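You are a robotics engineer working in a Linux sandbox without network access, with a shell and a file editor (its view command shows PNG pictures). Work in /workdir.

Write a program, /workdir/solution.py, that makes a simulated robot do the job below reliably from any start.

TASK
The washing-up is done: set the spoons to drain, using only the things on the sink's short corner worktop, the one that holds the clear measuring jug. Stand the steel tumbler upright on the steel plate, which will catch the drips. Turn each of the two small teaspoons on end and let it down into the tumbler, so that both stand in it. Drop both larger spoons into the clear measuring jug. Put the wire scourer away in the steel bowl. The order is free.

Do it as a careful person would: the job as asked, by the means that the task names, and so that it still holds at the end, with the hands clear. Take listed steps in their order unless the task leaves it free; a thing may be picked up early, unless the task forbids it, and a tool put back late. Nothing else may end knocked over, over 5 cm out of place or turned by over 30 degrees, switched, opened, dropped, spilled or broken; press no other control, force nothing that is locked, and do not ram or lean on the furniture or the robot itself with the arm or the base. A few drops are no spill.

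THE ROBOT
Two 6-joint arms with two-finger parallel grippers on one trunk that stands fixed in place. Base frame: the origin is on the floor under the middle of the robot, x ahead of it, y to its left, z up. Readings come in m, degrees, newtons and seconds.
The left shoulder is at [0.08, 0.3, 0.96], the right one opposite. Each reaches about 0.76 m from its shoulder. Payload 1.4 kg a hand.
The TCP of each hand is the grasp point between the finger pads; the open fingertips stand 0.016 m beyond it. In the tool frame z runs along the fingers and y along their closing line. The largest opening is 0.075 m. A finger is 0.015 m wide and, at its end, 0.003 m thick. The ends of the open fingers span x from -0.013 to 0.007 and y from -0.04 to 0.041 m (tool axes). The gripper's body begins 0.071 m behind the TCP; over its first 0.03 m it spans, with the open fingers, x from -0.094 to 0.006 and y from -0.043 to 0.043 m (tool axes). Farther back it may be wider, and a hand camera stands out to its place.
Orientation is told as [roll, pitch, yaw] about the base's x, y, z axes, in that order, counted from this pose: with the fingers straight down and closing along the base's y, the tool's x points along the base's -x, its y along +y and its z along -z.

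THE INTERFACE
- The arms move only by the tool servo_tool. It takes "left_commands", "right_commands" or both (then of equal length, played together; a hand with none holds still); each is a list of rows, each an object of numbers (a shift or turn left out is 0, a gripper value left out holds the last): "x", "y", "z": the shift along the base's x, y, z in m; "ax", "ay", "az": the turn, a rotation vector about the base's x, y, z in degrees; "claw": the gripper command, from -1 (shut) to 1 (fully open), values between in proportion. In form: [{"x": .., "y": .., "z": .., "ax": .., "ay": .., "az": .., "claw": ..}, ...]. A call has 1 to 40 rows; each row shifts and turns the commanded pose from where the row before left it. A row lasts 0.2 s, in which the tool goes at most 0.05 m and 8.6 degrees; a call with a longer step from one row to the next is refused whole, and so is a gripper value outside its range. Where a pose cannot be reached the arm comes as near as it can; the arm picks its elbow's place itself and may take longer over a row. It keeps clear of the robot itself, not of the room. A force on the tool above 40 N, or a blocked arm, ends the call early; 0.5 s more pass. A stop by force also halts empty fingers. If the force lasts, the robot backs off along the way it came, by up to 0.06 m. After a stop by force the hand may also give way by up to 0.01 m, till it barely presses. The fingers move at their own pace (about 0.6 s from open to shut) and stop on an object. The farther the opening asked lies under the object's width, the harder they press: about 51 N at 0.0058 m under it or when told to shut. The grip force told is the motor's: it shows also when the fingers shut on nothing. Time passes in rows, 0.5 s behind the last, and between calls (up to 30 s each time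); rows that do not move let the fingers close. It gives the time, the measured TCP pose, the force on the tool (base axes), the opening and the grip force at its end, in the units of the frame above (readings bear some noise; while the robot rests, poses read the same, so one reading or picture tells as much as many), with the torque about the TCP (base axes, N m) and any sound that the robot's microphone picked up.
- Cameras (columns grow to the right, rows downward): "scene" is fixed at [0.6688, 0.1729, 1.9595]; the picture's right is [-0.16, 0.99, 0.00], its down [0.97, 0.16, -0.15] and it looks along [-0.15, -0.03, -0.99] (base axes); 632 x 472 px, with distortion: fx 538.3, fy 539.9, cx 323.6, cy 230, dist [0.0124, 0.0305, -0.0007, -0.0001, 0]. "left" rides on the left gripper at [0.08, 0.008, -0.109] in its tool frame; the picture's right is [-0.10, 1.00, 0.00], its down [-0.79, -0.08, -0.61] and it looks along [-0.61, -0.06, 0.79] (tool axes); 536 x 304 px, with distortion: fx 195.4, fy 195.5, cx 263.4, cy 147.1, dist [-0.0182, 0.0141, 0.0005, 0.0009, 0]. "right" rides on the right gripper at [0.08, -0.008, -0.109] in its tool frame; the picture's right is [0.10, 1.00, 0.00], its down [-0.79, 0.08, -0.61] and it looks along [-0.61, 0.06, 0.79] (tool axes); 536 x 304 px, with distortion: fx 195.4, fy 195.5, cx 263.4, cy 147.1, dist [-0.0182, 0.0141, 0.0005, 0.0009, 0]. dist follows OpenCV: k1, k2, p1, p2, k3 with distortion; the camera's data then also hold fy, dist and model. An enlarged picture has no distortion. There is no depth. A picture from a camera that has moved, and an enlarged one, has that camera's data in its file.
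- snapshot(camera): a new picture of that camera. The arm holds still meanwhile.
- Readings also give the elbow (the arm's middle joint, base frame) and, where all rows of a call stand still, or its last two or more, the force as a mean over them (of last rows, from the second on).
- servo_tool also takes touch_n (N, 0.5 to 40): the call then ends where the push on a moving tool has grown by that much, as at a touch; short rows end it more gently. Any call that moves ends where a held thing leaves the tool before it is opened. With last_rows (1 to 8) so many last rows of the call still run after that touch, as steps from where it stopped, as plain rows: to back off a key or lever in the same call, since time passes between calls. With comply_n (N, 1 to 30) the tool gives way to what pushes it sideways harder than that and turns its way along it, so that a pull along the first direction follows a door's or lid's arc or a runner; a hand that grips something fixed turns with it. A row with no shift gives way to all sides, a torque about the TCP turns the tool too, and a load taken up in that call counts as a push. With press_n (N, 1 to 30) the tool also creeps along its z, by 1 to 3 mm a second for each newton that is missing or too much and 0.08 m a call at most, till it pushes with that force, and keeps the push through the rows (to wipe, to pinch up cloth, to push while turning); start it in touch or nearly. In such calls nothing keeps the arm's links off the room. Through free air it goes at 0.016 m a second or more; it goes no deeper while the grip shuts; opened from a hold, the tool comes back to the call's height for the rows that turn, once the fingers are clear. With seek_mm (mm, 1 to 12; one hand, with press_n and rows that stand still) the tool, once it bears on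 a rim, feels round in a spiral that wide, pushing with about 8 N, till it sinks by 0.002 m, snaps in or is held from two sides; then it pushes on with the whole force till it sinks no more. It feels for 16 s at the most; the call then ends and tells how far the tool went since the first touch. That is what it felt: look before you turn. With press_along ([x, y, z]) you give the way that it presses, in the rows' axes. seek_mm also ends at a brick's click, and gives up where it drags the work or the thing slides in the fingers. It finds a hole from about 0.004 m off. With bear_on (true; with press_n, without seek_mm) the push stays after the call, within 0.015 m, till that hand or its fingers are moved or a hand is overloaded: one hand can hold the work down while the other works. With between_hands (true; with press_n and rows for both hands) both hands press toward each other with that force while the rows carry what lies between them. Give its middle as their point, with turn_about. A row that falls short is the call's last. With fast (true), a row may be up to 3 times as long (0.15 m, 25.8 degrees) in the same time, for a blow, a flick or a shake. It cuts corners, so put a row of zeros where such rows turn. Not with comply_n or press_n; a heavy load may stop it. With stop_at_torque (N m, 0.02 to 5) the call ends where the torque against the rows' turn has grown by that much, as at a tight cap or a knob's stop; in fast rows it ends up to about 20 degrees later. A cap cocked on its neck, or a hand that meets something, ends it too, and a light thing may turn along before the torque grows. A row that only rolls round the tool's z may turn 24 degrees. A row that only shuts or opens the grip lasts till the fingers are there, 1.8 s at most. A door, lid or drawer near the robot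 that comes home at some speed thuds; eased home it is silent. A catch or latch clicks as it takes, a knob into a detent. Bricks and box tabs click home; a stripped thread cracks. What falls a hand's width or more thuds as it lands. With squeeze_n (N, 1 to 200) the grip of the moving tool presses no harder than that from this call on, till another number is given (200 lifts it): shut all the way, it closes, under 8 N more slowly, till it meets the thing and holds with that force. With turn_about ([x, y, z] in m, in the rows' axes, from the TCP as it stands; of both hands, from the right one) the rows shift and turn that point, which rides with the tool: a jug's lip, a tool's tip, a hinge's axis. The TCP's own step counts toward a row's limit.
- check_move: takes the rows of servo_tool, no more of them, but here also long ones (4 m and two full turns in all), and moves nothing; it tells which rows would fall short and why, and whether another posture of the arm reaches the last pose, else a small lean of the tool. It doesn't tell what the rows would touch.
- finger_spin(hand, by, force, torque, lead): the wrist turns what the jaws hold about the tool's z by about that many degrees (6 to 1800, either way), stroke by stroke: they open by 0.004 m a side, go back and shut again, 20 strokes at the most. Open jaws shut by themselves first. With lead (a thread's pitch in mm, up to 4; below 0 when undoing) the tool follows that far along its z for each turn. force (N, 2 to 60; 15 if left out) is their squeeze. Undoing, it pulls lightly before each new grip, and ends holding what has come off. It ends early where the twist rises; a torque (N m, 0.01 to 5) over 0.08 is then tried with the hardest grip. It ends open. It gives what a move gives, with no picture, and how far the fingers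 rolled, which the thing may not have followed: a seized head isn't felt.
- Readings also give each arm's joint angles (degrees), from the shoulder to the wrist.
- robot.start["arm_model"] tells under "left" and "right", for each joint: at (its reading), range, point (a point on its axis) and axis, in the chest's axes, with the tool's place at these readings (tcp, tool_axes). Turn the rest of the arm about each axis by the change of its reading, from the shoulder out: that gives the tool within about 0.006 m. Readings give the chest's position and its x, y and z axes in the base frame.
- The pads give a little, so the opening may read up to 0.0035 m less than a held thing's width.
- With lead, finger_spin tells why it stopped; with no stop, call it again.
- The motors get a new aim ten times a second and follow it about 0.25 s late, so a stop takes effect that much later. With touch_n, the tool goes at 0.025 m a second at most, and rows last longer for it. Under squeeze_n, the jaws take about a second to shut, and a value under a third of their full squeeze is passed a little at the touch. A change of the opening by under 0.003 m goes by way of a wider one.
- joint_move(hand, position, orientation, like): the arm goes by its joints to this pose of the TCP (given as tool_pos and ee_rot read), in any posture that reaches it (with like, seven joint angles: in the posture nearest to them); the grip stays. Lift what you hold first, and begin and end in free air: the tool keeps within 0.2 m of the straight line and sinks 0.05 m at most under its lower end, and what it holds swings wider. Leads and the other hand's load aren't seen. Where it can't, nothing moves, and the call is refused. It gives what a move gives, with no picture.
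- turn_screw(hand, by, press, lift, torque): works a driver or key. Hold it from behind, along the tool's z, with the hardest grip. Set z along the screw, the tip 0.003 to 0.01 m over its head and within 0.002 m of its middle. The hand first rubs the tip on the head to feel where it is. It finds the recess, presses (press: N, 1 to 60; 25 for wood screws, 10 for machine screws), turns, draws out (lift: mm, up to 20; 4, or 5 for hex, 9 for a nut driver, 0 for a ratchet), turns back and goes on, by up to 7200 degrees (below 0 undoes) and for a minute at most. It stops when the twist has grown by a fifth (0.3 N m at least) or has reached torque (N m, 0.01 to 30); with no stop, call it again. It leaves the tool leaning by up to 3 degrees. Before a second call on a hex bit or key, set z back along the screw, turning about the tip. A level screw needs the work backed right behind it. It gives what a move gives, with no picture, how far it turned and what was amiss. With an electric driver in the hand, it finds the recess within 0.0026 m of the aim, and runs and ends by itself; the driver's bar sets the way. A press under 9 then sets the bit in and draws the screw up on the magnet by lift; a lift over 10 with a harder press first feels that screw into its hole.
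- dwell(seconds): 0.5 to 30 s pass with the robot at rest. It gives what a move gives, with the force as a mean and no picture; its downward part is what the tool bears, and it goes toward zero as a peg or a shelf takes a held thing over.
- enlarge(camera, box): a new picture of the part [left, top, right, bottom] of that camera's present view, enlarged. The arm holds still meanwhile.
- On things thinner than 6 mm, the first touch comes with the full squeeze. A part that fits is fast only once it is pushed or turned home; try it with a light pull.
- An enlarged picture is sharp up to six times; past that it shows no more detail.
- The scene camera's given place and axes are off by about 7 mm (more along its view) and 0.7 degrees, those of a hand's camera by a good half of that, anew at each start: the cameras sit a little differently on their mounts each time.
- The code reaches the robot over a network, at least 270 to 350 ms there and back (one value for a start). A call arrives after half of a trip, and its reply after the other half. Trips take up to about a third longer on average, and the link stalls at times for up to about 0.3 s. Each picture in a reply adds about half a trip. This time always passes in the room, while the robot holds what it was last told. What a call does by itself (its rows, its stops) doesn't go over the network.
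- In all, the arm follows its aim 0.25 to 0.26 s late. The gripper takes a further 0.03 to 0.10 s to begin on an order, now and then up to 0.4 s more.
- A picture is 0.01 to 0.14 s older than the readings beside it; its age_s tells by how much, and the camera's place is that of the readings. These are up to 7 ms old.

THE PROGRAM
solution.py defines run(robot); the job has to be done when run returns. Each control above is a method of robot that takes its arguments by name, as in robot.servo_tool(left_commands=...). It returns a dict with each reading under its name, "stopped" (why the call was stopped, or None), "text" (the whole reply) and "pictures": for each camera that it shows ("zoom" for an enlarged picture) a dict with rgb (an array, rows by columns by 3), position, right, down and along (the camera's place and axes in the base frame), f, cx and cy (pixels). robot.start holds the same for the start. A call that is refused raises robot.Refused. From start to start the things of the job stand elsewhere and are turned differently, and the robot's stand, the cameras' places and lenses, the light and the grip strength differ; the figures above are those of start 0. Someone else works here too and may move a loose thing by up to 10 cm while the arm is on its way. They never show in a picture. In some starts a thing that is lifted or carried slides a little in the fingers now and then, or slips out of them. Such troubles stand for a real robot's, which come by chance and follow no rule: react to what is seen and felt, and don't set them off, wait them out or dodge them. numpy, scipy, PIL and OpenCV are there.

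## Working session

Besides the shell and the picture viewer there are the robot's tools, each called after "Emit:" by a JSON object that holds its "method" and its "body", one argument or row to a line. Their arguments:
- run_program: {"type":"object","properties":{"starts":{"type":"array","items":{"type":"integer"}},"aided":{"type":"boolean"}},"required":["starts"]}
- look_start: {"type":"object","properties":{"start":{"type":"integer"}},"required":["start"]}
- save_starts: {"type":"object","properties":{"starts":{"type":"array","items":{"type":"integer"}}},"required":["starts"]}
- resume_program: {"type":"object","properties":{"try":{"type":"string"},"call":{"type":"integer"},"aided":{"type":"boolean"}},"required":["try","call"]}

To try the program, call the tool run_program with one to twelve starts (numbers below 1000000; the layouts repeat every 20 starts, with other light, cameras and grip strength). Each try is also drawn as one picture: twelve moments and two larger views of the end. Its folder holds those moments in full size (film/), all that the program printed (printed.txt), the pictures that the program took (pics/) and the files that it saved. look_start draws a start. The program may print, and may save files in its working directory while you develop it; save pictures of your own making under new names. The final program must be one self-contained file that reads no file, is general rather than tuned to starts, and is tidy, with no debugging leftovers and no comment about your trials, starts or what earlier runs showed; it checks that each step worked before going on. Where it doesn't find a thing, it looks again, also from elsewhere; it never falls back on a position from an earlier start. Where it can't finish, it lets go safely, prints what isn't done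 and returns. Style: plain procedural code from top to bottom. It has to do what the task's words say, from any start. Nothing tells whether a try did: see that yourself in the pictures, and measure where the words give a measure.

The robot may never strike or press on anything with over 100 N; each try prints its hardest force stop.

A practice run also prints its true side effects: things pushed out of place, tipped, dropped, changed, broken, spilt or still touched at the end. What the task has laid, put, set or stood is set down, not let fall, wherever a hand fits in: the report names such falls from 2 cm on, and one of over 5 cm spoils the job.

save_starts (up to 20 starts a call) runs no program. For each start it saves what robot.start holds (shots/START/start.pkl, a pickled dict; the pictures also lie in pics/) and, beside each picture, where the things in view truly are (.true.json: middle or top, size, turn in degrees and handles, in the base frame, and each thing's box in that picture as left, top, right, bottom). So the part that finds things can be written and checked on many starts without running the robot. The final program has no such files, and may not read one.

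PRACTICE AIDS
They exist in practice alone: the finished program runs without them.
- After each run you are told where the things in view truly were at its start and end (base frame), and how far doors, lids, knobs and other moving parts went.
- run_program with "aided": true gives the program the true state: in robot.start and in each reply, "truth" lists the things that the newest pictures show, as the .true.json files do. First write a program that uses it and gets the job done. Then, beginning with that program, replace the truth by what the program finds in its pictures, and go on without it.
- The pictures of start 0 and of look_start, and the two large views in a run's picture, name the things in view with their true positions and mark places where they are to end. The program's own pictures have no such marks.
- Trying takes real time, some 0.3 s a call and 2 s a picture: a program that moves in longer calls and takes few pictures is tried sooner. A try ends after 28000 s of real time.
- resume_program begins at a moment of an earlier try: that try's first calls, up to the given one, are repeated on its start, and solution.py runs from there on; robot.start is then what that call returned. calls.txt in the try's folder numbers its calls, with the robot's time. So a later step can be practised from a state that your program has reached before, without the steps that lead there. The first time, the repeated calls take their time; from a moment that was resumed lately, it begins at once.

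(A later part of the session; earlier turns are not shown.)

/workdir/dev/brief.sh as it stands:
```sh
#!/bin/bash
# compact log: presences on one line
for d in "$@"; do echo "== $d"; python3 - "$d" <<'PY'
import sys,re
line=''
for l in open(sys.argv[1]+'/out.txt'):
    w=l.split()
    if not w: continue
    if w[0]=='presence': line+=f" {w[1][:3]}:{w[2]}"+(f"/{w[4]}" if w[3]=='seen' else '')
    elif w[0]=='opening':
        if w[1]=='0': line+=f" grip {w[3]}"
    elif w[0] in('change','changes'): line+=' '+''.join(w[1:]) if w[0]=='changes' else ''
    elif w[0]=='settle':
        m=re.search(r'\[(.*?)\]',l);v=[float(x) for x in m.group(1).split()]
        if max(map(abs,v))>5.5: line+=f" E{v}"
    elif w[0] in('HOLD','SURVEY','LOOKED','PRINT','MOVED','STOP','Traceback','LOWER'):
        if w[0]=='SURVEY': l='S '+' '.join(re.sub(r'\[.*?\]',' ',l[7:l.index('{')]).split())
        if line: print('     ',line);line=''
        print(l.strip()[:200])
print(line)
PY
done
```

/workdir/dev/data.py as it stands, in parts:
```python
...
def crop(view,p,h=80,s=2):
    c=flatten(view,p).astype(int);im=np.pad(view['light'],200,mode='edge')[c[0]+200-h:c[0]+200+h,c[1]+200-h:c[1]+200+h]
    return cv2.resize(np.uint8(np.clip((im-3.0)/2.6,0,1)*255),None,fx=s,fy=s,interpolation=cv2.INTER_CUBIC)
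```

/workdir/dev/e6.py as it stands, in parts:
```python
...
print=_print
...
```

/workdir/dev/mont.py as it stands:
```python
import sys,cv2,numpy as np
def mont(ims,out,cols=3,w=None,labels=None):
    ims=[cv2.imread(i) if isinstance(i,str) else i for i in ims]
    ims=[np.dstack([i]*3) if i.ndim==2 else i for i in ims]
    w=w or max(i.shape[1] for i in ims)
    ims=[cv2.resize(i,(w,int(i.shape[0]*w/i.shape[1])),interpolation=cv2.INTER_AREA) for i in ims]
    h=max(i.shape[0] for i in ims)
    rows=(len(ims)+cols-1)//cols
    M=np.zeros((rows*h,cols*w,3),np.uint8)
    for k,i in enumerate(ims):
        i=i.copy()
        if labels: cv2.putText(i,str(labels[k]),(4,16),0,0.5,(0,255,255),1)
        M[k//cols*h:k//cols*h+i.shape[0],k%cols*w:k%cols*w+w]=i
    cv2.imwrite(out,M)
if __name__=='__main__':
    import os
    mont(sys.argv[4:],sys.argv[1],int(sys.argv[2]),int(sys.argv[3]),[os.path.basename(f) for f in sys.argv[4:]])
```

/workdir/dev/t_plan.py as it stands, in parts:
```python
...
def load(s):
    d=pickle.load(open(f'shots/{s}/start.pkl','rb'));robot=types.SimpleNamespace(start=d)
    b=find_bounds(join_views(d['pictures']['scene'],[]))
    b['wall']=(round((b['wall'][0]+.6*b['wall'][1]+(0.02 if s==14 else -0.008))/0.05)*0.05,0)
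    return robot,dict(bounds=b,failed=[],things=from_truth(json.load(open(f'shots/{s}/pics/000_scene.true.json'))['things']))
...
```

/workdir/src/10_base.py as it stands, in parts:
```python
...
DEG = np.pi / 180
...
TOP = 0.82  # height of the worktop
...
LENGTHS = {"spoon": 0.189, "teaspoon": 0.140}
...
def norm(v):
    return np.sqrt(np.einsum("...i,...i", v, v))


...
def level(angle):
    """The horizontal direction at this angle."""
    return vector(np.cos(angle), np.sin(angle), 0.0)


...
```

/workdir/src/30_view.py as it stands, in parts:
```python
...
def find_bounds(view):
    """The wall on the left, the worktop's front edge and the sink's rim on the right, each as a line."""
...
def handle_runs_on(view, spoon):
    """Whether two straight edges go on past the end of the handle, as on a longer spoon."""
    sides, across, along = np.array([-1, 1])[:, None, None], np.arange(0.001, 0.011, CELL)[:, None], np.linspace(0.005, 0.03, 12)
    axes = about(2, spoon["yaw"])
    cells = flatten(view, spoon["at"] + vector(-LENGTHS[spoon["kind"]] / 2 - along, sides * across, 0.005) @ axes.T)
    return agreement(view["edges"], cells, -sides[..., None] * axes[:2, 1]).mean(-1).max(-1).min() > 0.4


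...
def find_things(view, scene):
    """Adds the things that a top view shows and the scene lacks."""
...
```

```bash
cd /workdir; bash dev/brief.sh runs/014_start10[1234679] | grep -v '^S ' | grep -v "^ *\[('jug" | cut -c1-150
```

```text
== runs/014_start101
LOOKED left 6 [-0.43  0.35 -1.25  0.28  1.48 -2.54  0.47] 9 9 n31 t72.3
HOLD scourer left cost 0.0/1.5 beta 70 end -1 lever 0.027 width 0.0380  n31 t72.3
       sco:0.56 sco:0.50 sco:0.53 sco:0.50 grip 0.0368 bow:0.91
LOWER 2/-4 -3/-7 3/-4 -4/5 1/6 err [-0. -0.  1.] gap 12  n55 t122.5
HOLD tumbler left cost 1.3/1.4 beta 30 end -1 lever 0.063 width 0.0660  n68 t135.5
       tum:0.97 tum:0.96 tum:0.95 tum:0.93 grip 0.0641 pla:0.92
LOWER 1/-16 -4/1 6/2 err [3. 0. 6.] gap 7  n94 t189.4
HOLD spoon left cost 0.6/1.1 beta -10 end -1 lever 0.160 width 0.0389  n107 t203.8
       spo:0.51/46 spo:0.50/46 spo:0.41/46 spo:0.43/46 grip 0.0384 jug:0.84
LOWER 6/-5 -3/-8 -0/-8 -5/2 -2/3 -3/2 -3/3 -4/2 -4/2 0/2 -1/3 err [-0.  1. -1.] gap 15  n134 t263.9
HOLD spoon left cost 0.1/3.4 beta -10 end 1 lever 0.124 width 0.0092  n147 t277.2
       spo:0.77/54 spo:0.50/52 spo:0.63/53 spo:0.62/55 grip 0.0092 jug:0.84
LOWER -4/-13 -0/-14 4/-10 -3/-13 1/3 -1/2 -2/2 -2/2 -2/2 -5/1 -2/2 err [-0. -0. -2.] gap 36  n175 t349.6
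HOLD teaspoon left cost 0.5/0.8 beta 0 end -1 lever 0.115 width 0.0288  n188 t363.9
       tea:0.72/57 tea:0.62/56 tea:0.65/58 tea:0.63/56 grip 0.0272 tum:0.33
LOWER 3/-4 -5/-10 -2/-12 -6/7 -3/8 -3/7 -3/8 err [-1. -1. -3.] gap 11  n210 t416.9
HOLD teaspoon left cost 1.1/1.7 beta 0 end 1 lever 0.098 width 0.0077  n223 t431.8
       tea:0.79/60 tea:0.75/61 tea:0.73/61 tea:0.72/62 grip 0.0069 tum:0.35
LOWER -10/-16 2/-14 -1/-15 2/-13 -1/7 -4/7 -2/6 -0/7 -1/6 -1/8 err [ 0. -1. -1.] gap 13  n249 t493.2
PRINT The job is done. n262 t508.2

== runs/014_start102
LOOKED left 6 [-0.45  0.57 -0.92  2.53 -0.25 -0.97  0.42] 9 9 n37 t72.8
HOLD scourer left cost 0.1/1.8 beta 40 end -1 lever 0.026 width 0.0380  n37 t72.8
       sco:0.11
PRINT take: the scourer no longer shows where it was n40 t91.7
HOLD scourer left cost 1.0/2.9 beta 60 end -1 lever 0.027 width 0.0380  n53 t99.9
       sco:0.59 sco:0.62 sco:0.53 sco:0.55 grip 0.0393 bow:0.91
LOWER -5/-12 -0/-12 4/-11 -3/7 -2/8 err [-1. -0. -2.] gap 9  n73 t146.1
HOLD tumbler left cost 0.0/0.0 beta 30 end -1 lever 0.053 width 0.0660  n89 t158.7
       tum:0.96 tum:0.96 tum:0.96 tum:0.96 grip 0.0635 pla:0.92
LOWER -0/2 -4/1 0/6 err [1. 0. 0.] gap 2  n113 t207.0
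HOLD spoon left cost 0.9/1.4 beta -20 end -1 lever 0.165 width 0.0389  n129 t220.0
       spo:0.47/46 spo:0.44/46 spo:0.45/48 spo:0.43/46 grip 0.0368 jug:0.84
LOWER -18/-27 10/-17 -6/4 -9/-13 -6/-20 3/-17 -4/5 -4/5 -3/4 -3/3 -2/5 err [ 1.  1. -2.] gap 14  n155 t281.6
HOLD spoon left cost 0.9/2.2 beta -20 end -1 lever 0.165 width 0.0389  n171 t295.8
       spo:0.49/46 spo:0.49/48 spo:0.42/48 spo:0.24/48 grip 0.0383 jug:0.85
LOWER -20/-20 1/-19 2/-17 1/-16 -9/6 -9/-9 1/-8 -6/5 -6/6 -5/6 -4/6 -4/5 -2/5 err [ 0.  0. -2.] gap 14  n211 t380.6
HOLD teaspoon left cost 0.7/0.9 beta 0 end -1 lever 0.115 width 0.0288  n227 t394.7
       tea:0.72/56 tea:0.67/58 tea:0.62/58 tea:0.65/58 grip 0.0274 tum:0.67
LOWER 3/5 -3/5 -4/5 -3/6 -3/5 -4/5 -3/5 -3/5 err [-0.  0. -3.] gap 12  n254 t454.9
HOLD teaspoon left cost 0.6/1.2 beta -10 end -1 lever 0.119 width 0.0288  n270 t468.2
       tea:0.65/56 tea:0.63/54 tea:0.53/57 tea:0.60/56 grip 0.0272 tum:0.75
LOWER 3/5 -5/5 -4/5 -4/5 -3/4 -2/4 -3/4 -2/5 -2/5 -2/4 err [-0. -1. -2.] gap 12  n296 t532.1
PRINT The job is done. n312 t545.9

== runs/014_start103
LOOKED left 6 [ 0.32  0.29 -1.41  1.04  0.32 -3.92  0.24] 9 9 n31 t71.3
HOLD scourer left cost 0.0/1.5 beta 70 end -1 lever 0.027 width 0.0380  n31 t71.3
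       sco:0.69 sco:0.69 sco:0.68 sco:0.66 grip 0.0362 bow:0.92
LOWER -4/-11 0/-10 3/-8 2/7 -1/8 err [-1.  0. -1.] gap 10  n52 t118.6
HOLD tumbler left cost 1.2/2.6 beta 25 end -1 lever 0.063 width 0.0660  n65 t131.7
       tum:0.97 tum:0.97 tum:0.96 tum:0.91 grip 0.0643 E[6.9, -0.0, 0.7] pla:0.93
LOWER -6/-15 -5/-20 6/-12 err [1. 0. 6.] gap 8  n93 t193.6
HOLD spoon left cost 0.7/2.0 beta -10 end 1 lever 0.137 width 0.0104  n106 t208.7
       spo:0.77/50 spo:0.76/48 spo:0.73/48 spo:0.74/48 grip 0.0099 jug:0.83
LOWER -1/4 -3/4 -3/2 -1/3 -0/5 -1/4 -5/-1 2/1 -3/1 1/1 -5/-1 err [-1.  0. -5.] gap 22  n132 t266.6
HOLD spoon left cost 0.7/3.3 beta -10 end 1 lever 0.137 width 0.0104  n145 t281.2
       spo:0.74/48 spo:0.74/48 spo:0.75/48 spo:0.66/48 grip 0.0097 jug:0.83
LOWER -9/-18 0/-16 -1/-17 -0/-17 4/-13 -0/5 2/7 -0/7 -1/5 1/9 -2/7 0/7 err [0. 0. 0.] gap 26  n173 t352.4
HOLD teaspoon left cost 0.6/0.9 beta -10 end -1 lever 0.119 width 0.0288  n186 t367.1
       tea:0.69/55 tea:0.67/54 tea:0.62/56 tea:0.61/55 grip 0.0272 tum:0.93
LOWER -2/-12 -1/-13 3/7 1/8 1/9 -1/9 1/9 0/10 err [1. 0. 0.] gap 14  n210 t422.8
HOLD teaspoon left cost 1.7/2.3 beta -10 end 1 lever 0.101 width 0.0077  n223 t438.3
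       tea:0.82/59 tea:0.80/59 tea:0.68/59 tea:0.60/61 grip 0.0073 tum:0.90
LOWER -1/-10 -3/-13 4/-7 0/8 1/9 1/10 -1/9 1/10 -1/9 0/9 err [-0.  0.  0.] gap 14  n250 t505.9
PRINT The job is done. n263 t521.6

== runs/014_start104
LOOKED left 6 [ 0.26  0.05 -0.45 -1.85 -0.88  1.66  0.75] 9 9 n27 t70.7
HOLD tumbler left cost 1.5/1.9 beta 20 end -1 lever 0.074 width 0.0660  n27 t70.7
       tum:0.94 tum:0.89 tum:0.84 tum:0.64 grip 0.0649 pla:0.93
LOWER -6/1 -9/3 4/14 err [1. 0. 4.] gap 6  n53 t123.8
LOOKED left 12 [ 0.19  0.39 -0.18 -2.3  -0.79  1.65  0.62] 8 9 n82 t192.5
HOLD spoon left cost 0.8/2.1 beta -10 end 1 lever 0.137 width 0.0104  n82 t192.5
       spo:0.80/49 spo:0.81/48 spo:0.61/50 spo:0.40/50 grip 0.0094 jug:0.81
LOWER 13/7 -2/4 -2/3 -2/1 -2/-1 -1/-2 2/0 0/2 -2/-0 -1/-1 err [ 1. -1. -1.] gap 25  n111 t255.2
HOLD spoon left cost 0.6/3.7 beta -20 end 1 lever 0.140 width 0.0104  n122 t270.0
       spo:0.78/50 spo:0.79/48 spo:0.77/50 spo:0.78/49 grip 0.0098 jug:0.82
LOWER -5/0 -3/3 -3/3 -4/2 -4/3 -2/3 -3/2 -1/1 1/5 -2/3 -2/2 2/4 -5/3 err [-1.  1. -5.] gap 21  n154 t344.7
HOLD teaspoon left cost 1.2/1.6 beta 0 end -1 lever 0.116 width 0.0288  n165 t359.0
       tea:0.77/56 tea:0.72/58 tea:0.67/58 tea:0.62/59 grip 0.0272 tum:0.83
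LOWER -1/-9 3/5 0/7 -1/6 -0/6 -2/6 -2/6 err [-1.  0. -2.] gap 12  n189 t413.5
HOLD teaspoon left cost 1.1/1.8 beta 0 end 1 lever 0.098 width 0.0077  n200 t428.9
       tea:0.82/64 tea:0.79/63 tea:0.77/63 tea:0.73/63 grip 0.0068 tum:0.80
LOWER -4/6 -7/6 -3/7 -6/6 -0/5 -3/6 -1/5 -3/0 7/7 -1/5 err [ 0.  2. -1.] gap 13  n226 t489.9
LOOKED right 4 [ 0.23  0.66  0.34 -0.36 -0.23 -4.    0.61] 5 5 n253 t553.4
HOLD scourer right cost 1.0/5.5 beta 60 end -1 lever 0.027 width 0.0380  n253 t553.4
       sco:0.21 sco:0.18 sco:0.22 sco:0.18 grip 0.0365 bow:0.90
LOWER 2/9 -15/0 -2/0 9/8 -2/7 err [ 0.  0. -2.] gap 12  n274 t598.7
PRINT The job is done. n285 t612.4

== runs/014_start106
LOOKED left 6 [ 0.14  0.34 -0.1   1.3  -0.86 -1.55  0.76] 9 9 n31 t71.2
HOLD tumbler left cost 3.1/3.9 beta 30 end -1 lever 0.063 width 0.0660  n31 t71.2
       tum:0.96 tum:0.96 tum:0.89 tum:0.33 grip 0.0636 pla:0.92
LOWER -9/-18 -2/-19 4/-15 err [0. 0. 4.] gap 6  n57 t125.2
HOLD spoon left cost 2.2/2.6 beta -20 end -1 lever 0.163 width 0.0389  n70 t138.9
       spo:0.05/46
PRINT take: the spoon no longer shows where it was n73 t157.4
HOLD spoon left cost 0.8/1.0 beta -10 end -1 lever 0.160 width 0.0389  n83 t168.1
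       spo:0.53/46 spo:0.47/46 spo:0.30/46 spo:0.46/46 grip 0.0382 jug:0.79
LOWER -6/-18 0/-16 1/-14 0/3 -1/2 2/5 -1/4 0/4 -0/4 -1/2 2/5 err [ 1. -2.  2.] gap 18  n113 t231.7
HOLD teaspoon left cost 1.3/1.9 beta 0 end 1 lever 0.098 width 0.0077  n126 t244.6
       tea:0.72/58 tea:0.72/61 tea:0.67/60 tea:0.57/60 grip 0.0069 tum:0.88
LOWER 1/-10 -5/2 4/7 -0/7 0/8 1/9 -2/7 -0/7 err [ 1.  0. -0.] gap 14  n160 t324.6
HOLD teaspoon left cost 0.6/0.9 beta -10 end -1 lever 0.119 width 0.0288  n173 t339.3
       tea:0.24/56 tea:0.13/54
PRINT take: the teaspoon no longer shows where it was n178 t378.6
HOLD teaspoon left cost 2.2/2.4 beta 0 end -1 lever 0.116 width 0.0288  n188 t389.5
       tea:0.11/56 tea:-0.15/56 tea:-0.12/56 tea:-0.15/56 grip 0.0274 tum:0.80
LOWER -7/-16 1/-14 -2/-16 2/-14 1/5 1/6 2/10 -1/9 -1/8 -0/8 err [ 0. -0. -0.] gap 14  n218 t469.9
HOLD spoon left cost 0.6/1.7 beta -10 end -1 lever 0.160 width 0.0389  n231 t484.6
       spo:0.40/46 spo:0.34/44 spo:0.38/46 spo:0.30/46 grip 0.0372 jug:0.79
LOWER -2/-15 -1/-16 -0/-16 1/-15 -3/0 3/4 1/5 -1/5 -1/4 2/5 -1/4 1/5 -2/4 err [-0. -0. -2.] gap 14  n260 t555.5
LOOKED right 4 [-0.04  0.33  0.14 -0.96 -0.58  1.61  0.56] 5 5 n291 t618.7
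HOLD scourer right cost 1.0/7.3 beta 50 end -1 lever 0.027 width 0.0380  n291 t618.7
       sco:0.42 sco:0.33 sco:0.32 sco:0.10
PRINT take: the scourer no longer shows where it was n301 t645.5
HOLD scourer right cost 2.0/8.9 beta 60 end -1 lever 0.027 width 0.0380  n311 t653.8
       sco:0.52 sco:0.49 sco:0.51 sco:0.47 grip 0.0394 bow:0.90
LOWER 4/2 1/3 -4/8 -4/4 1/8 err [ 0. -1.  1.] gap 18  n335 t705.4
PRINT The job is done. n348 t718.8

== runs/014_start107
LOOKED left 6 [ 0.27  0.44 -0.63  3.04 -0.37  2.37  0.55] 9 9 n31 t71.5
HOLD scourer left cost 0.0/2.8 beta 60 end -1 lever 0.027 width 0.0380  n31 t71.5
       sco:0.17 sco:0.17 sco:0.17 sco:0.07
PRINT take: the scourer no longer shows where it was n43 t101.3
HOLD scourer left cost 0.0/2.8 beta 60 end -1 lever 0.027 width 0.0380  n53 t110.0
       sco:0.57 sco:0.58 sco:0.55 sco:0.43 grip 0.0359 E[-7.4, -0.1, -3.6] bow:0.90
LOWER -6/-1 3/8 -5/2 -0/7 2/9 err [ 1. -0.  2.] gap 13  n77 t161.0
HOLD tumbler left cost 0.0/0.0 beta 35 end -1 lever 0.053 width 0.0660  n90 t174.1
       tum:0.96 tum:0.95 tum:0.94 tum:0.92 grip 0.0629 pla:0.91
LOWER 1/2 -2/2 1/4 err [1. 0. 1.] gap 3  n118 t229.7
HOLD spoon left cost 0.6/1.0 beta -10 end -1 lever 0.160 width 0.0389  n131 t243.1
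       spo:0.47/47 spo:0.50/46 spo:0.43/47 spo:0.41/47 grip 0.0385 jug:0.53
LOWER -18/-24 5/-18 1/-17 -3/-20 1/-19 -2/5 -4/-7 -6/3 -2/4 -2/4 -1/5 err [ 0. -1. -1.] gap 15  n158 t305.3
HOLD spoon left cost 0.6/2.0 beta -10 end -1 lever 0.160 width 0.0389  n171 t319.4
       spo:0.54/47 spo:0.51/46 spo:0.49/46 spo:0.46/46 grip 0.0382 jug:0.74
LOWER -9/-21 2/-18 -1/-20 5/-15 -5/4 -3/1 0/4 -3/4 -1/4 -3/4 -1/4 -1/4 -0/4 err [ 1.  1. -0.] gap 16  n200 t394.7
HOLD teaspoon left cost 0.5/0.8 beta 0 end -1 lever 0.115 width 0.0288  n213 t408.7
       tea:0.71/56 tea:0.69/56 tea:0.65/58 tea:0.64/58 grip 0.0273 tum:0.73
LOWER 5/6 -4/4 -2/4 -1/4 -2/4 -3/3 -1/5 -2/5 err [-1.  1. -2.] gap 12  n239 t467.3
HOLD teaspoon left cost 0.5/0.8 beta 0 end -1 lever 0.115 width 0.0288  n252 t481.2
       tea:0.72/57 tea:0.67/56 tea:0.65/57 tea:0.55/58 grip 0.0274 tum:0.82
LOWER 1/3 -0/3 -1/5 -2/4 -1/5 -3/5 -2/4 -2/3 -1/4 -1/4 err [ 0.  0. -1.] gap 13  n279 t547.2
PRINT The job is done. n292 t560.9

== runs/014_start109
LOOKED left 5 [-0.85  0.22 -0.87  6.3   1.14  2.05  0.42] 9 9 n37 t75.2
HOLD tumbler left cost 0.0/0.2 beta 25 end -1 lever 0.073 width 0.0660  n37 t75.2
       tum:0.97 tum:0.97 tum:0.97 tum:0.97 grip 0.0661 E[-14.0, -1.2, -3.7] pla:0.92
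LOWER -4/-20 -19/-17 -5/-20 7/-12 err [3. 0. 7.] gap 9  n66 t131.6
HOLD spoon left cost 0.6/1.4 beta -10 end -1 lever 0.160 width 0.0389  n82 t146.2
       spo:0.49/48 spo:0.49/46 spo:0.48/48 E[3.0, 0.8, 7.0] spo:0.41/48 grip 0.0383 jug:0.87
LOWER -9/-21 4/-17 1/-16 -2/-18 1/-17 -1/4 -1/4 -4/3 -1/4 -0/4 -1/3 err [ 1.  1. -1.] gap 15  n109 t212.6
HOLD teaspoon left cost 0.6/1.1 beta -10 end -1 lever 0.119 width 0.0288  n125 t226.5
       tea:0.63/54 tea:0.60/56 tea:0.59/56 tea:0.53/56 grip 0.0275 tum:0.88
LOWER -1/3 0/4 1/5 -2/3 -2/3 -1/4 -0/4 0/5 err [-0. -0.  0.] gap 14  n148 t291.6
HOLD teaspoon left cost 1.7/3.6 beta -10 end 1 lever 0.101 width 0.0077  n164 t306.9
       tea:0.79/59 tea:0.79/59 tea:0.71/61 tea:0.79/61 grip 0.0071 tum:0.84
LOWER 1/3 -3/5 -4/3 0/2 -2/3 -2/2 1/3 -0/4 -3/3 err [-0. -1. -3.] gap 18  n191 t385.8
HOLD spoon left cost 2.9/5.7 beta -30 end -1 lever 0.161 width 0.0389  n207 t401.0
       spo:0.51/48 spo:0.49/49 spo:0.52/48 spo:0.45/49 grip 0.0357 E[17.3, 2.2, 1.9] jug:0.87
LOWER -11/-13 1/-12 -8/-20 2/-19 0/-18 1/-18 -5/4 -3/1 -1/5 -1/5 -0/6 -3/4 err [-0. -1. -3.] gap 13  n240 t483.3
HOLD scourer left cost 0.0/6.1 beta 60 end -1 lever 0.027 width 0.0380  n256 t497.9
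       sco:0.31 sco:0.38 sco:0.38 sco:0.39 grip 0.0363 bow:0.91
LOWER -13/-6 -11/-17 4/-14 -2/7 -5/3 err [-2. -1. -5.] gap 9  n276 t547.6
PRINT The job is done. n292 t561.3
```

```bash
cd /workdir; cat dev/lag.py | head -30; python3 dev/lag.py runs/014_start100 79 94; ls runs/014_start100/pics | sed -n '40,75p' | tr '\n' ' '
```

```text
import sys,pickle,glob
for f in sorted(glob.glob('src/[12]*.py')): exec(open(f).read())
np.set_printoptions(precision=2,suppress=True,linewidth=190,floatmode='fixed',sign=' ')
def series(run,side='left'):
    L=pickle.load(open(run+'/log.pkl','rb'));p,R=read_pose(L[0][2],side);out=[]
    for i,(n,kw,r) in enumerate(L):
        if n=='servo_tool' and side+'_commands' in kw:
            rows=kw[side+'_commands'];path=[solve_joints(side,(p,R))]
            for w in rows:
                p=p+[w.get(k,0) for k in 'xyz'];R=turn(np.array([w.get(k,0) for k in('ax','ay','az')])*DEG)@R;path.append(solve_joints(side,(p,R)))
            m=read_pose(r,side)
            out.append(dict(i=i,path=np.array(path),aim=path[-1],q=solve_joints(side,m),pos=m[0],cmd=p,stopped=r['stopped'],rows=len(rows),t=r['clock'],F=r[side+'_ft_force'],claw='claw' in rows[0]))
            if r['stopped']: p,R=m
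    return out
if __name__=='__main__':
    S=series(sys.argv[1],sys.argv[4] if len(sys.argv)>4 else 'left');a,b=int(sys.argv[2]),int(sys.argv[3])
    for u,v in zip(S,S[1:]):
        if a<=v['i']<=b: print(v['i'],v['rows'],'q',np.round(v['q']/DEG).astype(int),'daim',(v['aim']-u['aim'])/DEG,'lag',(v['aim']-v['q'])/DEG,'z %.1f cmd %.1f'%(v['pos'][2]*1000,v['cmd'][2]*1000),(v['stopped'] or '')[:40])
79 3 q [-12  25  90  38  -4  -6] daim [ 0.00  0.00  0.00  0.00  0.00  0.00] lag [ 0.29  0.56 -0.38 -0.12 -0.54 -0.20] z 917.8 cmd 916.0 
81 2 q [-12  28  90  35  -4  -6] daim [ 0.25  3.30 -0.10 -3.27 -0.56 -0.27] lag [ 0.30  0.66 -0.50 -0.47 -0.53 -0.13] z 897.3 cmd 895.7 
83 4 q [-12  30  91  33  -4  -6] daim [-0.11  2.05  0.65 -2.66  0.06 -0.04] lag [ 0.29  0.72 -0.15 -0.32 -0.47 -0.11] z 883.8 cmd 879.6 
85 5 q [-12  33  91  29  -4  -7] daim [-0.47  3.25  0.10 -3.20  0.78 -0.18] lag [ 0.06  0.92 -0.41 -0.03 -0.15  0.01] z 862.3 cmd 857.3 
87 3 q [-12  34  91  28  -4  -6] daim [-0.03  1.96 -0.37 -1.43 -0.42  0.08] lag [ 0.02  1.22 -0.55 -0.72 -0.19 -0.07] z 851.5 cmd 845.6 
88 1 q [-12  34  91  28  -4  -6] daim [-0.04  0.30 -0.14 -0.62  0.06 -0.07] lag [-0.02  1.50 -0.68 -1.30 -0.19 -0.04] z 851.3 cmd 844.7 
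89 1 q [-12  35  91  28  -4  -7] daim [-0.04  0.27 -0.14 -0.58  0.01  0.02] lag [ 0.02  1.62 -0.59 -2.08 -0.30  0.05] z 851.1 cmd 843.9 
90 1 q [-12  35  90  29  -4  -7] daim [ 0.04  0.12  0.10 -0.77 -0.11  0.10] lag [ 0.05  1.48 -0.08 -3.20 -0.39  0.15] z 850.8 cmd 843.4 
91 3 q [-12  35  91  25  -4  -6] daim [ 0.03 -2.17  0.51 -0.42 -0.09  0.10] lag [ 0.10 -0.40 -0.01 -0.04 -0.41  0.15] z 855.3 cmd 858.8 
92 3 q [-12  35  91  25  -5  -6] daim [ 0.00  0.00  0.00  0.00  0.00  0.00] lag [ 0.04 -0.46  0.02  0.12 -0.05  0.18] z 855.4 cmd 858.8 
93 3 q [-12  35  91  25  -4  -7] daim [ 0.00  0.00  0.00  0.00  0.00  0.00] lag [ 0.06 -0.38 -0.19  0.25 -0.16  0.20] z 855.0 cmd 858.8 
94 8 q [-12  26  90  35  -5  -6] daim [ 0.52 -9.28 -1.62 10.65 -0.28  0.49] lag [ 0.28 -0.89 -0.70  0.59 -0.34  0.46] z 916.3 cmd 926.4 
033_left.png 036_scene.json 036_scene.png 037_zoom.json 037_zoom.png 038_zoom.json 038_zoom.png 039_zoom.json 039_zoom.png 040_zoom.json 040_zoom.png 041_zoom.json 041_zoom.png 042_zoom.json 042_zoom.png 043_zoom.json 043_zoom.png 044_zoom.json 044_zoom.png 045_zoom.json 045_zoom.png 049_left.json 049_left.png 050_scene.json 050_scene.png 051_zoom.json 051_zoom.png 053_scene.json 053_scene.png 054_zoom.json 054_zoom.png 056_scene.json 056_scene.png 057_zoom.json 057_zoom.png 059_scene.json 
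```

```bash
cd /workdir; cat > dev/finals.py <<'EOF'
import sys,re
for d in sys.argv[1:]:
    L=open(d+'/out.txt').read().split('\n');hold=None
    for i,l in enumerate(L):
        if l.startswith('HOLD'): hold=l
        if l.startswith('   opening 0 ->') and L[i-1].startswith('   settle') and L[i-2].startswith('   presence'):
            n=lambda s:int(re.search(r' n(\d+) ',s).group(1))
            k=n(L[i-1])-n(L[i-2])-1
            if k>=2: print(d[5:],' '.join(hold.split()[1:2]+hold.split()[5:9]),'corr',k,L[i-1].strip()[7:].split(' w ')[0],'grip',l.split()[3],'n',n(L[i-2]))
EOF
python3 dev/finals.py runs/01[0134]_*; grep -c "opening 0 ->" runs/01[0134]_*/out.txt | awk -F: '{s+=$2} END {print s}'
```

```text
011_start18 spoon beta -10 end 1 corr 4 [ 0.3 -0.2 -2.1] dz 2.0 grip 0.0096 n 306
011_start2 tumbler beta 30 end -1 corr 2 [-2.1 -1.   0.1] dz 1.8 grip 0.0635 n 89
011_start2 spoon beta -20 end -1 corr 2 [ 2.7 -1.4 -1.1] dz 0.1 grip 0.0385 n 179
011_start9 spoon beta -10 end -1 corr 4 [-0.8  0.6 -2.8] dz 3.0 grip 0.0377 n 354
013_start13 scourer beta 80 end -1 corr 3 [-1.8 -0.5 -1. ] dz 1.3 grip 0.0393 n 40
013_start15 spoon beta 0 end -1 corr 2 [-2.  -0.4 -0.9] dz 0.9 grip 0.0383 n 121
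013_start5 teaspoon beta 0 end -1 corr 2 [-0.1  0.3 -1.2] dz 1.2 grip 0.0058 n 291
013_start9 teaspoon beta -10 end -1 corr 3 [ 1.8 -0.  -1.1] dz 0.8 grip 0.0272 n 135
014_start100 spoon beta -20 end -1 corr 4 [-10.9  -1.4   0.6] dz 3.3 grip 0.0 n 86
014_start100 spoon beta 0 end -1 corr 4 [-0.6 -0.3 -3.3] dz 3.3 grip 0.0369 n 115
014_start100 spoon beta 0 end 1 corr 2 [ 0.3  1.1 -0.5] dz 0.5 grip 0.0098 n 162
014_start100 teaspoon beta 0 end 1 corr 4 [ 0.1  0.2 -2.2] dz 2.2 grip 0.0067 n 208
014_start100 teaspoon beta 0 end 1 corr 4 [ 0.3 -0.3 -1.2] dz 1.2 grip 0.0068 n 252
014_start101 scourer beta 70 end -1 corr 2 [ 0.1 -0.1  0.6] dz -0.6 grip 0.0368 n 42
014_start102 spoon beta -20 end -1 corr 3 [ 1.  0. -1.] dz 0.6 grip 0.0383 n 184
014_start106 teaspoon beta 0 end 1 corr 4 [ 1.   1.2 -1.6] dz 1.6 grip 0.0069 n 138
014_start107 teaspoon beta 0 end -1 corr 2 [-0.6  0.5 -1. ] dz 1.0 grip 0.0273 n 222
014_start108 scourer beta 60 end -1 corr 2 [-0.9 -0.9  0. ] dz 0.4 grip 0.0367 n 360
148
```

```bash
cd /workdir; grep SURVEY runs/014_start104/out.txt | cut -c1-230 | head -8; grep -h SURVEY runs/014_start106/out.txt | cut -c1-230 | sed -n 5,9p; python3 - <<'EOF'
import pickle,cv2,numpy as np
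L=pickle.load(open('runs/014_start106/log.pkl','rb'))
ims=[L[i][2]['pictures']['left']['rgb'] for i in range(173,205) if L[i][0]=='snapshot' and 'left' in L[i][2]['pictures']]
print(len(ims))
im=np.vstack([np.hstack(ims[0:2]),np.hstack(ims[2:4]),np.hstack(ims[4:6])])
cv2.imwrite('/tmp/v.png',im[...,::-1])
EOF
```

```text
SURVEY pla[780, 355]0.92 bow[697, -67]0.88 jug[739, 130]0.68 tum[448, 441]0.86 sco[361, -71]0.55 tea[546, 379]0.83 tea[411, 299]0.74 spo[487, 208]0.73 spo[468, 80]0.73 {'spoon': 0, 'teaspoon': 0} {} n7 t6.8
SURVEY pla[780, 355]0.92 bow[697, -67]0.88 jug[739, 130]0.68 tum[448, 441]0.84 sco[361, -71]0.54 tea[546, 379]0.84 tea[411, 299]0.74 spo[487, 208]0.73 spo[474, 79]0.74 {'spoon': 0, 'teaspoon': 0} {} n27 t70.7
SURVEY pla[780, 355]0.92 bow[697, -67]0.88 jug[739, 130]0.68 tum[773, 357]0.82 sco[361, -71]0.54 tea[546, 379]0.83 tea[411, 299]0.74 spo[487, 208]0.73 {'spoon': 0, 'teaspoon': 0} {} n64 t137.9
SURVEY pla[780, 355]0.92 bow[697, -67]0.88 jug[739, 130]0.68 tum[773, 357]0.82 sco[361, -71]0.54 tea[546, 379]0.83 tea[411, 299]0.74 spo[487, 208]0.73 spo[468, 80]0.73 {'spoon': 0, 'teaspoon': 0} {} n82 t192.5
SURVEY pla[780, 355]0.92 bow[697, -67]0.88 jug[739, 130]0.66 tum[773, 357]0.82 sco[361, -71]0.54 tea[546, 379]0.83 tea[411, 299]0.74 spo[468, 80]0.73 {'spoon': 1, 'teaspoon': 0} {'spoon': 344} n122 t270.0
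SURVEY pla[780, 355]0.92 bow[697, -67]0.88 jug[739, 130]0.67 tum[773, 357]0.82 sco[361, -71]0.54 tea[546, 379]0.83 tea[411, 299]0.74 {'spoon': 2, 'teaspoon': 0} {'spoon': 344} n165 t359.0
SURVEY pla[780, 355]0.92 bow[697, -67]0.88 jug[739, 130]0.67 tum[773, 357]0.71 sco[361, -71]0.55 tea[411, 299]0.74 {'spoon': 2, 'teaspoon': 1} {'spoon': 344, 'teaspoon': 348} n200 t428.9
SURVEY pla[780, 355]0.92 bow[697, -67]0.88 jug[739, 130]0.67 tum[773, 357]0.69 sco[361, -71]0.54 {'spoon': 2, 'teaspoon': 2} {'spoon': 344, 'teaspoon': 348} n237 t506.0
SURVEY pla[783, 395]0.89 bow[712, -65]0.87 jug[690, 140]0.70 tum[756, 389]0.80 sco[362, -121]0.63 tea[398, 417]0.75 spo[407, 223]0.71 tea[486, 305]0.47d {'spoon': 1, 'teaspoon': 0} {'spoon': 344} n126 t244.6
SURVEY pla[783, 395]0.89 bow[712, -65]0.87 jug[690, 140]0.70 tum[756, 389]0.73 sco[362, -121]0.62 spo[407, 223]0.71 tea[485, 305]0.47d {'spoon': 1, 'teaspoon': 1} {'spoon': 344, 'teaspoon': 4} n173 t339.3
SURVEY pla[783, 395]0.89 bow[712, -65]0.87 jug[690, 140]0.70 tum[756, 389]0.74 sco[362, -121]0.63 spo[407, 223]0.71 tea[486, 305]0.47d {'spoon': 1, 'teaspoon': 1} {'spoon': 344, 'teaspoon': 4} n188 t389.5
SURVEY pla[783, 395]0.89 bow[712, -65]0.87 jug[690, 140]0.70 tum[756, 389]0.64 sco[362, -121]0.62 spo[407, 223]0.71 {'spoon': 1, 'teaspoon': 2} {'spoon': 344, 'teaspoon': 8} n231 t484.6
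SURVEY pla[783, 395]0.89 bow[712, -65]0.87 jug[690, 140]0.70 tum[756, 389]0.64 sco[362, -121]0.62 {'spoon': 2, 'teaspoon': 2} {'spoon': 336, 'teaspoon': 8} n273 t569.1
6
```

View /tmp/v.png

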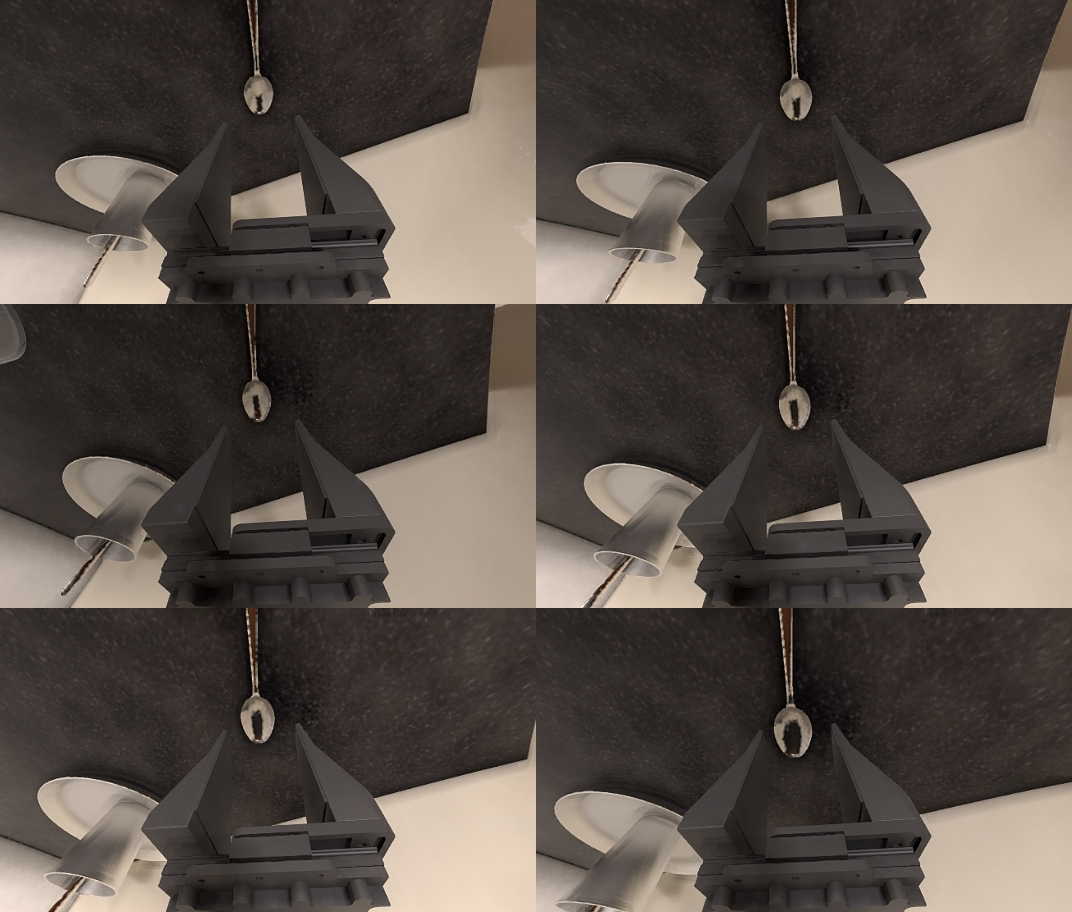

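```bash
cd /workdir; cat dev/data.py dev/mkdata.py dev/t_all.py; ls dev; grep -h SURVEY runs/014_start106/out.txt | cut -c1-230 | head -3
```

```text
import sys,pickle,glob,os,time; sys.path.insert(0,'/workdir/dev')
for f in sorted(glob.glob('/workdir/src/*.py')): exec(open(f).read())
from mont import mont
np.set_printoptions(precision=3,suppress=True,linewidth=170)
def load(f):
    d=pickle.load(open(f,'rb'));l=d['light'].astype(np.float32)
    return make_view(d['eye'],l,np.unpackbits(d['seen'])[:l.size].reshape(l.shape)>0),d['truth']
def truth_things(tr):
    th=[]
    for u in tr or []:
        k=u['name'].split()[-1]
        if 'centre' in u and (k in SHAPES or k in LENGTHS):
            p=np.array(u['centre'][:2])-(0.0155*level(u['yaw']*DEG)[:2] if k=='jug' else 0)
            th.append(dict(kind=k,at=np.r_[p,u['foot_top_z'][0]],yaw=u['yaw']*DEG,tilt=u['tilt'],score=1))
    return th
def crop(view,p,h=80,s=2):
    c=flatten(view,p).astype(int);im=np.pad(view['light'],200,mode='edge')[c[0]+200-h:c[0]+200+h,c[1]+200-h:c[1]+200+h]
    return cv2.resize(np.uint8(np.clip((im-3.0)/2.6,0,1)*255),None,fx=s,fy=s,interpolation=cv2.INTER_CUBIC)
import sys,pickle,glob,os
for f in sorted(glob.glob('src/[13]*.py')): exec(open(f).read())
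for f in sorted(glob.glob('runs/*/log.pkl')):
    name=f.split('/')[1]
    if name<'005' or glob.glob(f'dev/data/{name}_*'): continue
    L=pickle.load(open(f,'rb'))
    if len(L[0])==2: L=[('enlarge' if t=='tile' else 'x',{'camera':'scene'},r) for t,r in L]
    for i,(n,kw,r) in enumerate(L):
        if n!='start' and 'scene' in (r.get('pictures') or {}):
            t=[]
            for m,k,s in L[i+1:]:
                if m!='enlarge' or k['camera']!='scene': break
                t.append(s['pictures']['zoom'])
            if len(t)>=4:
                v=join_views(r['pictures']['scene'],t)
                pickle.dump(dict(eye=v['eye'],light=v['light'].astype(np.float16),seen=np.packbits(rectify(r['pictures']['scene'])[1]),truth=r.get('truth')),open(f'dev/data/{name}_{i:03d}.pkl','wb'))
exec(open('dev/data.py').read())
ims=[];lab=[]
part=int(os.environ.get('PART',-1))
for n,f in enumerate(sorted(glob.glob('dev/data/*'))):
    if len(sys.argv)>1 and not any(a in f for a in sys.argv[1:]): continue
    if part>=0 and n%2!=part: continue
    v,tr=load(f);th=truth_things(tr);b=find_bounds(v);t0=time.time()
    scene={'bounds':b,'things':[],'put away':{},'failed':[1]};find_things(v,scene);found=scene['things'];o=f[9:-4];off=found[0]['at']-[t for t in th if t['kind']=='plate'][0]['at']
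    for t in found:
        c=[u for u in th if u['kind']==t['kind']];u=min(c,key=lambda u:norm((u['at']+off-t['at'])[:2]));e=norm((u['at']+off-t['at'])[:2])
        o+=f" {t['kind'][:3]} {t['score']:.2f}"
        if t.get('face_down'): o+='d'
        if e>0.015: o+=f"!{e*1000:.0f}"+'['+','.join(f"{inside_by(b,k,t['at'])*1000:.0f}" for k in b)+']'
        if t['kind']=='jug':
            d=((t['yaw']-u['yaw'])/DEG+180)%360-180
            if abs(d)>12: o+=f' yaw!{d:.0f}'
    n=sum(u['kind'] in LENGTHS and u['at'][2]<0.823 and abs(u['tilt'])%180<20 for u in th)
    print(o,'| lying',n,'%.1fs'%(time.time()-t0),flush=True)
    if len(sys.argv)>1: ims.append(np.dstack([np.uint8(np.clip((v['light']-3)/2.6,0,1)*255)[50:800,50:950]]*3));lab.append(f[9:-4])
if ims: mont(ims,'view/a.png',2,800,lab)
brief.sh
build.py
cal.pkl
data
data.py
e1.py
e2.py
e3.py
e4.py
e5.py
e6.py
finals.py
kin.py
kin2.py
lag.py
loc.py
mkdata.py
mont.py
mv.py
mv2.py
replay.py
show.py
t_17.py
t_all.py
t_arm.py
t_cal.py
t_det.py
t_fit.py
t_h2.py
t_hand.py
t_jug.py
t_lean.py
t_lean2.py
t_low.py
t_match.py
t_mos.py
t_moved.py
t_plan.py
t_s12.py
t_s2.py
t_sco.py
t_shape.py
t_sp.py
t_sp2.py
t_st.py
t_tp.py
t_tum.py
t_ves.py
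tl.py
wrap.py
x_sync.py
SURVEY pla[783, 395]0.90 bow[712, -65]0.87 jug[690, 140]0.70 tum[505, 466]0.93 sco[362, -121]0.62 tea[487, 306]0.83 spo[473, 181]0.80 spo[427, 65]0.79 tea[398, 417]0.70 {'spoon': 0, 'teaspoon': 0} {} n9 t6.7
SURVEY pla[783, 395]0.90 bow[712, -65]0.87 jug[690, 140]0.70 tum[505, 466]0.93 sco[362, -121]0.62 tea[487, 306]0.83 spo[473, 181]0.80 spo[427, 65]0.78 tea[398, 417]0.71 {'spoon': 0, 'teaspoon': 0} {} n31 t71.2
SURVEY pla[783, 395]0.89 bow[712, -65]0.87 jug[690, 140]0.70 tum[756, 389]0.80 sco[362, -121]0.63 tea[487, 306]0.83 spo[473, 181]0.80 spo[427, 65]0.78 tea[398, 417]0.75 {'spoon': 0, 'teaspoon': 0} {} n70 t138.9
```

```bash
cd /workdir; export OMP_NUM_THREADS=1 OPENBLAS_NUM_THREADS=1; python3 dev/mkdata.py; ls dev/data | wc -l; ls dev/data | grep "014_start10[456]" | tr '\n' ' '; cat > /tmp/r3.py <<'EOF'
exec(open('dev/data.py').read())
import sys
for name,xy in (('014_start104_0',(0.468,0.08)),('014_start106_11',(0.487,0.306))):
  for f in sorted(glob.glob(f'dev/data/{name}*'))[-3:]:
    v,tr=load(f);b=find_bounds(v);F=[];old=fit_spoon
    def fit_spoon(*a):
        r=old(*a);F.append((r,a[0]));return r
    scene={'bounds':b,'things':[],'put away':{},'failed':[1]};find_things(v,scene);fit_spoon=old
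    print(f,[(t['kind'],round(t['score'],2)) for t in scene['things'] if t['kind'] in LENGTHS])
    for i,(s,vv) in enumerate(F):
        if norm(s['at'][:2]-xy)<0.03: print('   ',i//12,i%12,s['kind'],s['face_down'],s['at'],round(s['yaw']/DEG),round(s['score'],2),handle_runs_on(vv,s))
EOF
python3 /tmp/r3.py
```

```text
269
014_start104_003.pkl 014_start104_023.pkl 014_start104_060.pkl 014_start104_078.pkl 014_start104_118.pkl 014_start104_161.pkl 014_start104_196.pkl 014_start104_233.pkl 014_start104_249.pkl 014_start104_281.pkl 014_start105_003.pkl 014_start105_023.pkl 014_start105_040.pkl 014_start105_048.pkl 014_start105_056.pkl 014_start105_064.pkl 014_start105_072.pkl 014_start105_110.pkl 014_start105_152.pkl 014_start105_187.pkl 014_start105_222.pkl 014_start105_260.pkl 014_start105_276.pkl 014_start105_290.pkl 014_start105_323.pkl 014_start106_003.pkl 014_start106_025.pkl 014_start106_064.pkl 014_start106_077.pkl 014_start106_120.pkl 014_start106_167.pkl 014_start106_182.pkl 014_start106_225.pkl 014_start106_267.pkl 014_start106_285.pkl 014_start106_305.pkl 014_start106_342.pkl dev/data/014_start104_023.pkl [('teaspoon', 0.84), ('teaspoon', 0.74), ('spoon', 0.73)]
    2 6 teaspoon False [0.443 0.087 0.82 ] 163 0.41 True
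dev/data/014_start104_060.pkl [('teaspoon', 0.83), ('teaspoon', 0.74), ('spoon', 0.73)]
    2 6 teaspoon False [0.443 0.087 0.82 ] 162 0.4 True
dev/data/014_start104_078.pkl [('teaspoon', 0.83), ('teaspoon', 0.74), ('spoon', 0.73), ('spoon', 0.73)]
    0 0 spoon False [0.468 0.08  0.82 ] 162 0.73 False
    2 6 teaspoon False [0.443 0.087 0.82 ] 162 0.4 True
```

```bash
cd /workdir; export OMP_NUM_THREADS=1 OPENBLAS_NUM_THREADS=1; cat > /tmp/r3.py <<'EOF'
exec(open('dev/data.py').read())
import sys
ims=[]
for f,xy,yaw,L in (('014_start104_060',(0.468,0.08),162,0.189),('014_start104_078',(0.468,0.08),162,0.189),('014_start106_120',(0.487,0.306),61,0.14)):
    v,tr=load(f'dev/data/{f}.pkl');b=find_bounds(v);F=[];old=fit_spoon
    bowl=np.array(xy)+0.34*L*level(yaw*DEG)[:2]
    def fit_spoon(*a):
        r=old(*a);F.append((r,a[0],a[2]));return r
    scene={'bounds':b,'things':[],'put away':{},'failed':[1]};find_things(v,scene);fit_spoon=old
    print(f,[(t['kind'],round(t['score'],2)) for t in scene['things'] if t['kind'] in LENGTHS])
    for i,(s,vv,o) in enumerate(F):
        if norm(o[:2]-bowl)<0.03: print('   ',i//12,i%12,s['kind'],s['face_down'],'oval off',(o[:2]-bowl)*1000,s['at'],round(s['yaw']/DEG),round(s['score'],2),handle_runs_on(vv,s))
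    ims.append(crop(v,np.r_[xy,TOP],120,2))
cv2.imwrite('/tmp/v.png',np.hstack(ims))
EOF
python3 /tmp/r3.py
```

```text
014_start104_060 [('teaspoon', 0.83), ('teaspoon', 0.74), ('spoon', 0.73)]
    0 0 spoon False oval off [ 1.581 -1.62 ] [0.34  0.098 0.82 ] 3 0.29 False
    0 10 spoon False oval off [-10.308  -3.602] [0.337 0.089 0.82 ] 5 0.27 False
    1 1 spoon True oval off [-0.4  -1.62] [0.352 0.13  0.82 ] 330 0.23 False
    2 4 teaspoon False oval off [ 7.526 -5.583] [0.368 0.09  0.82 ] 3 0.21 False
    2 6 teaspoon False oval off [-6.345  4.324] [0.443 0.087 0.82 ] 162 0.4 True
    2 8 teaspoon False oval off [ -4.363 -21.436] [0.368 0.044 0.82 ] 46 0.17 False
    3 3 teaspoon True oval off [-8.326  6.306] [0.347 0.1   0.82 ] 6 0.25 False
    3 6 teaspoon True oval off [11.489 -5.583] [0.378 0.066 0.82 ] 35 0.19 False
014_start104_078 [('teaspoon', 0.83), ('teaspoon', 0.74), ('spoon', 0.73), ('spoon', 0.73)]
    0 0 spoon False oval off [ 3.563 -1.62 ] [0.468 0.08  0.82 ] 162 0.73 False
    0 10 spoon False oval off [-10.308  -3.602] [0.337 0.089 0.82 ] 5 0.27 False
    1 1 spoon True oval off [-0.4  -1.62] [0.352 0.13  0.82 ] 330 0.23 False
    2 4 teaspoon False oval off [ 7.526 -5.583] [0.368 0.09  0.82 ] 3 0.21 False
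    2 6 teaspoon False oval off [-6.345  4.324] [0.443 0.087 0.82 ] 162 0.4 True
    2 10 teaspoon False oval off [ -4.363 -21.436] [0.368 0.044 0.82 ] 46 0.17 False
    3 4 teaspoon True oval off [-8.326  6.306] [0.346 0.1   0.82 ] 7 0.25 False
    3 6 teaspoon True oval off [11.489 -5.583] [0.378 0.066 0.82 ] 35 0.19 False
014_start106_120 [('teaspoon', 0.75), ('spoon', 0.71), ('teaspoon', 0.47)]
    0 2 spoon False oval off [-4.579 10.874] [0.484 0.422 0.82 ] 290 0.17 False
    0 8 spoon False oval off [13.255  4.929] [0.584 0.365 0.82 ] 193 0.17 False
    0 11 spoon False oval off [-10.524  -1.015] [0.467 0.292 0.82 ] 55 0.2 False
    1 7 spoon True oval off [-2.597 10.874] [0.482 0.3   0.82 ] 67 0.31 False
    1 8 spoon True oval off [-6.56  -1.015] [0.446 0.313 0.82 ] 31 0.15 False
    1 9 spoon True oval off [13.255  4.929] [0.591 0.366 0.82 ] 192 0.13 False
    2 0 teaspoon False oval off [-0.616 -1.015] [0.488 0.307 0.82 ] 61 0.81 True
    3 1 teaspoon True oval off [1.366 2.948] [0.486 0.305 0.82 ] 64 0.47 True
```

View /tmp/v.png

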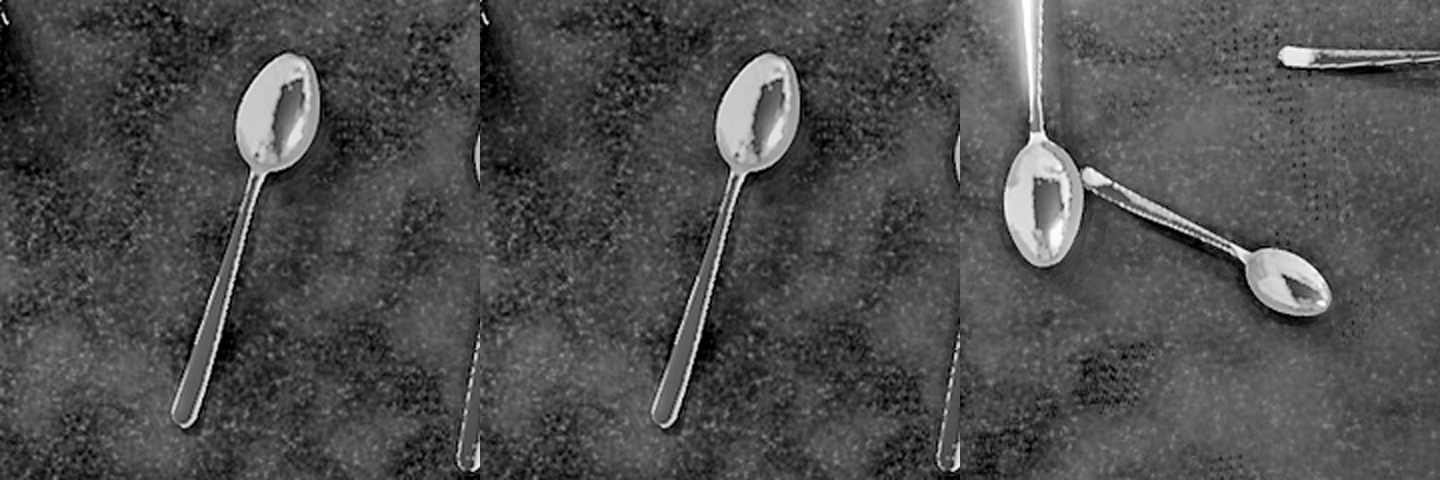

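```bash
cd /workdir; export OMP_NUM_THREADS=1 OPENBLAS_NUM_THREADS=1; cp -r src /tmp/src_014; (PART=0 python3 dev/t_all.py > /tmp/old0.txt & PART=1 python3 dev/t_all.py > /tmp/old1.txt; wait) ; cat /tmp/old[01].txt | wc -l; head -3 /tmp/old0.txt; tail -3 /tmp/old0.txt
```

```text
Still running in the background as job /tmp/bash_jobs.1000/904106ab4c71 (pid 5613).
```

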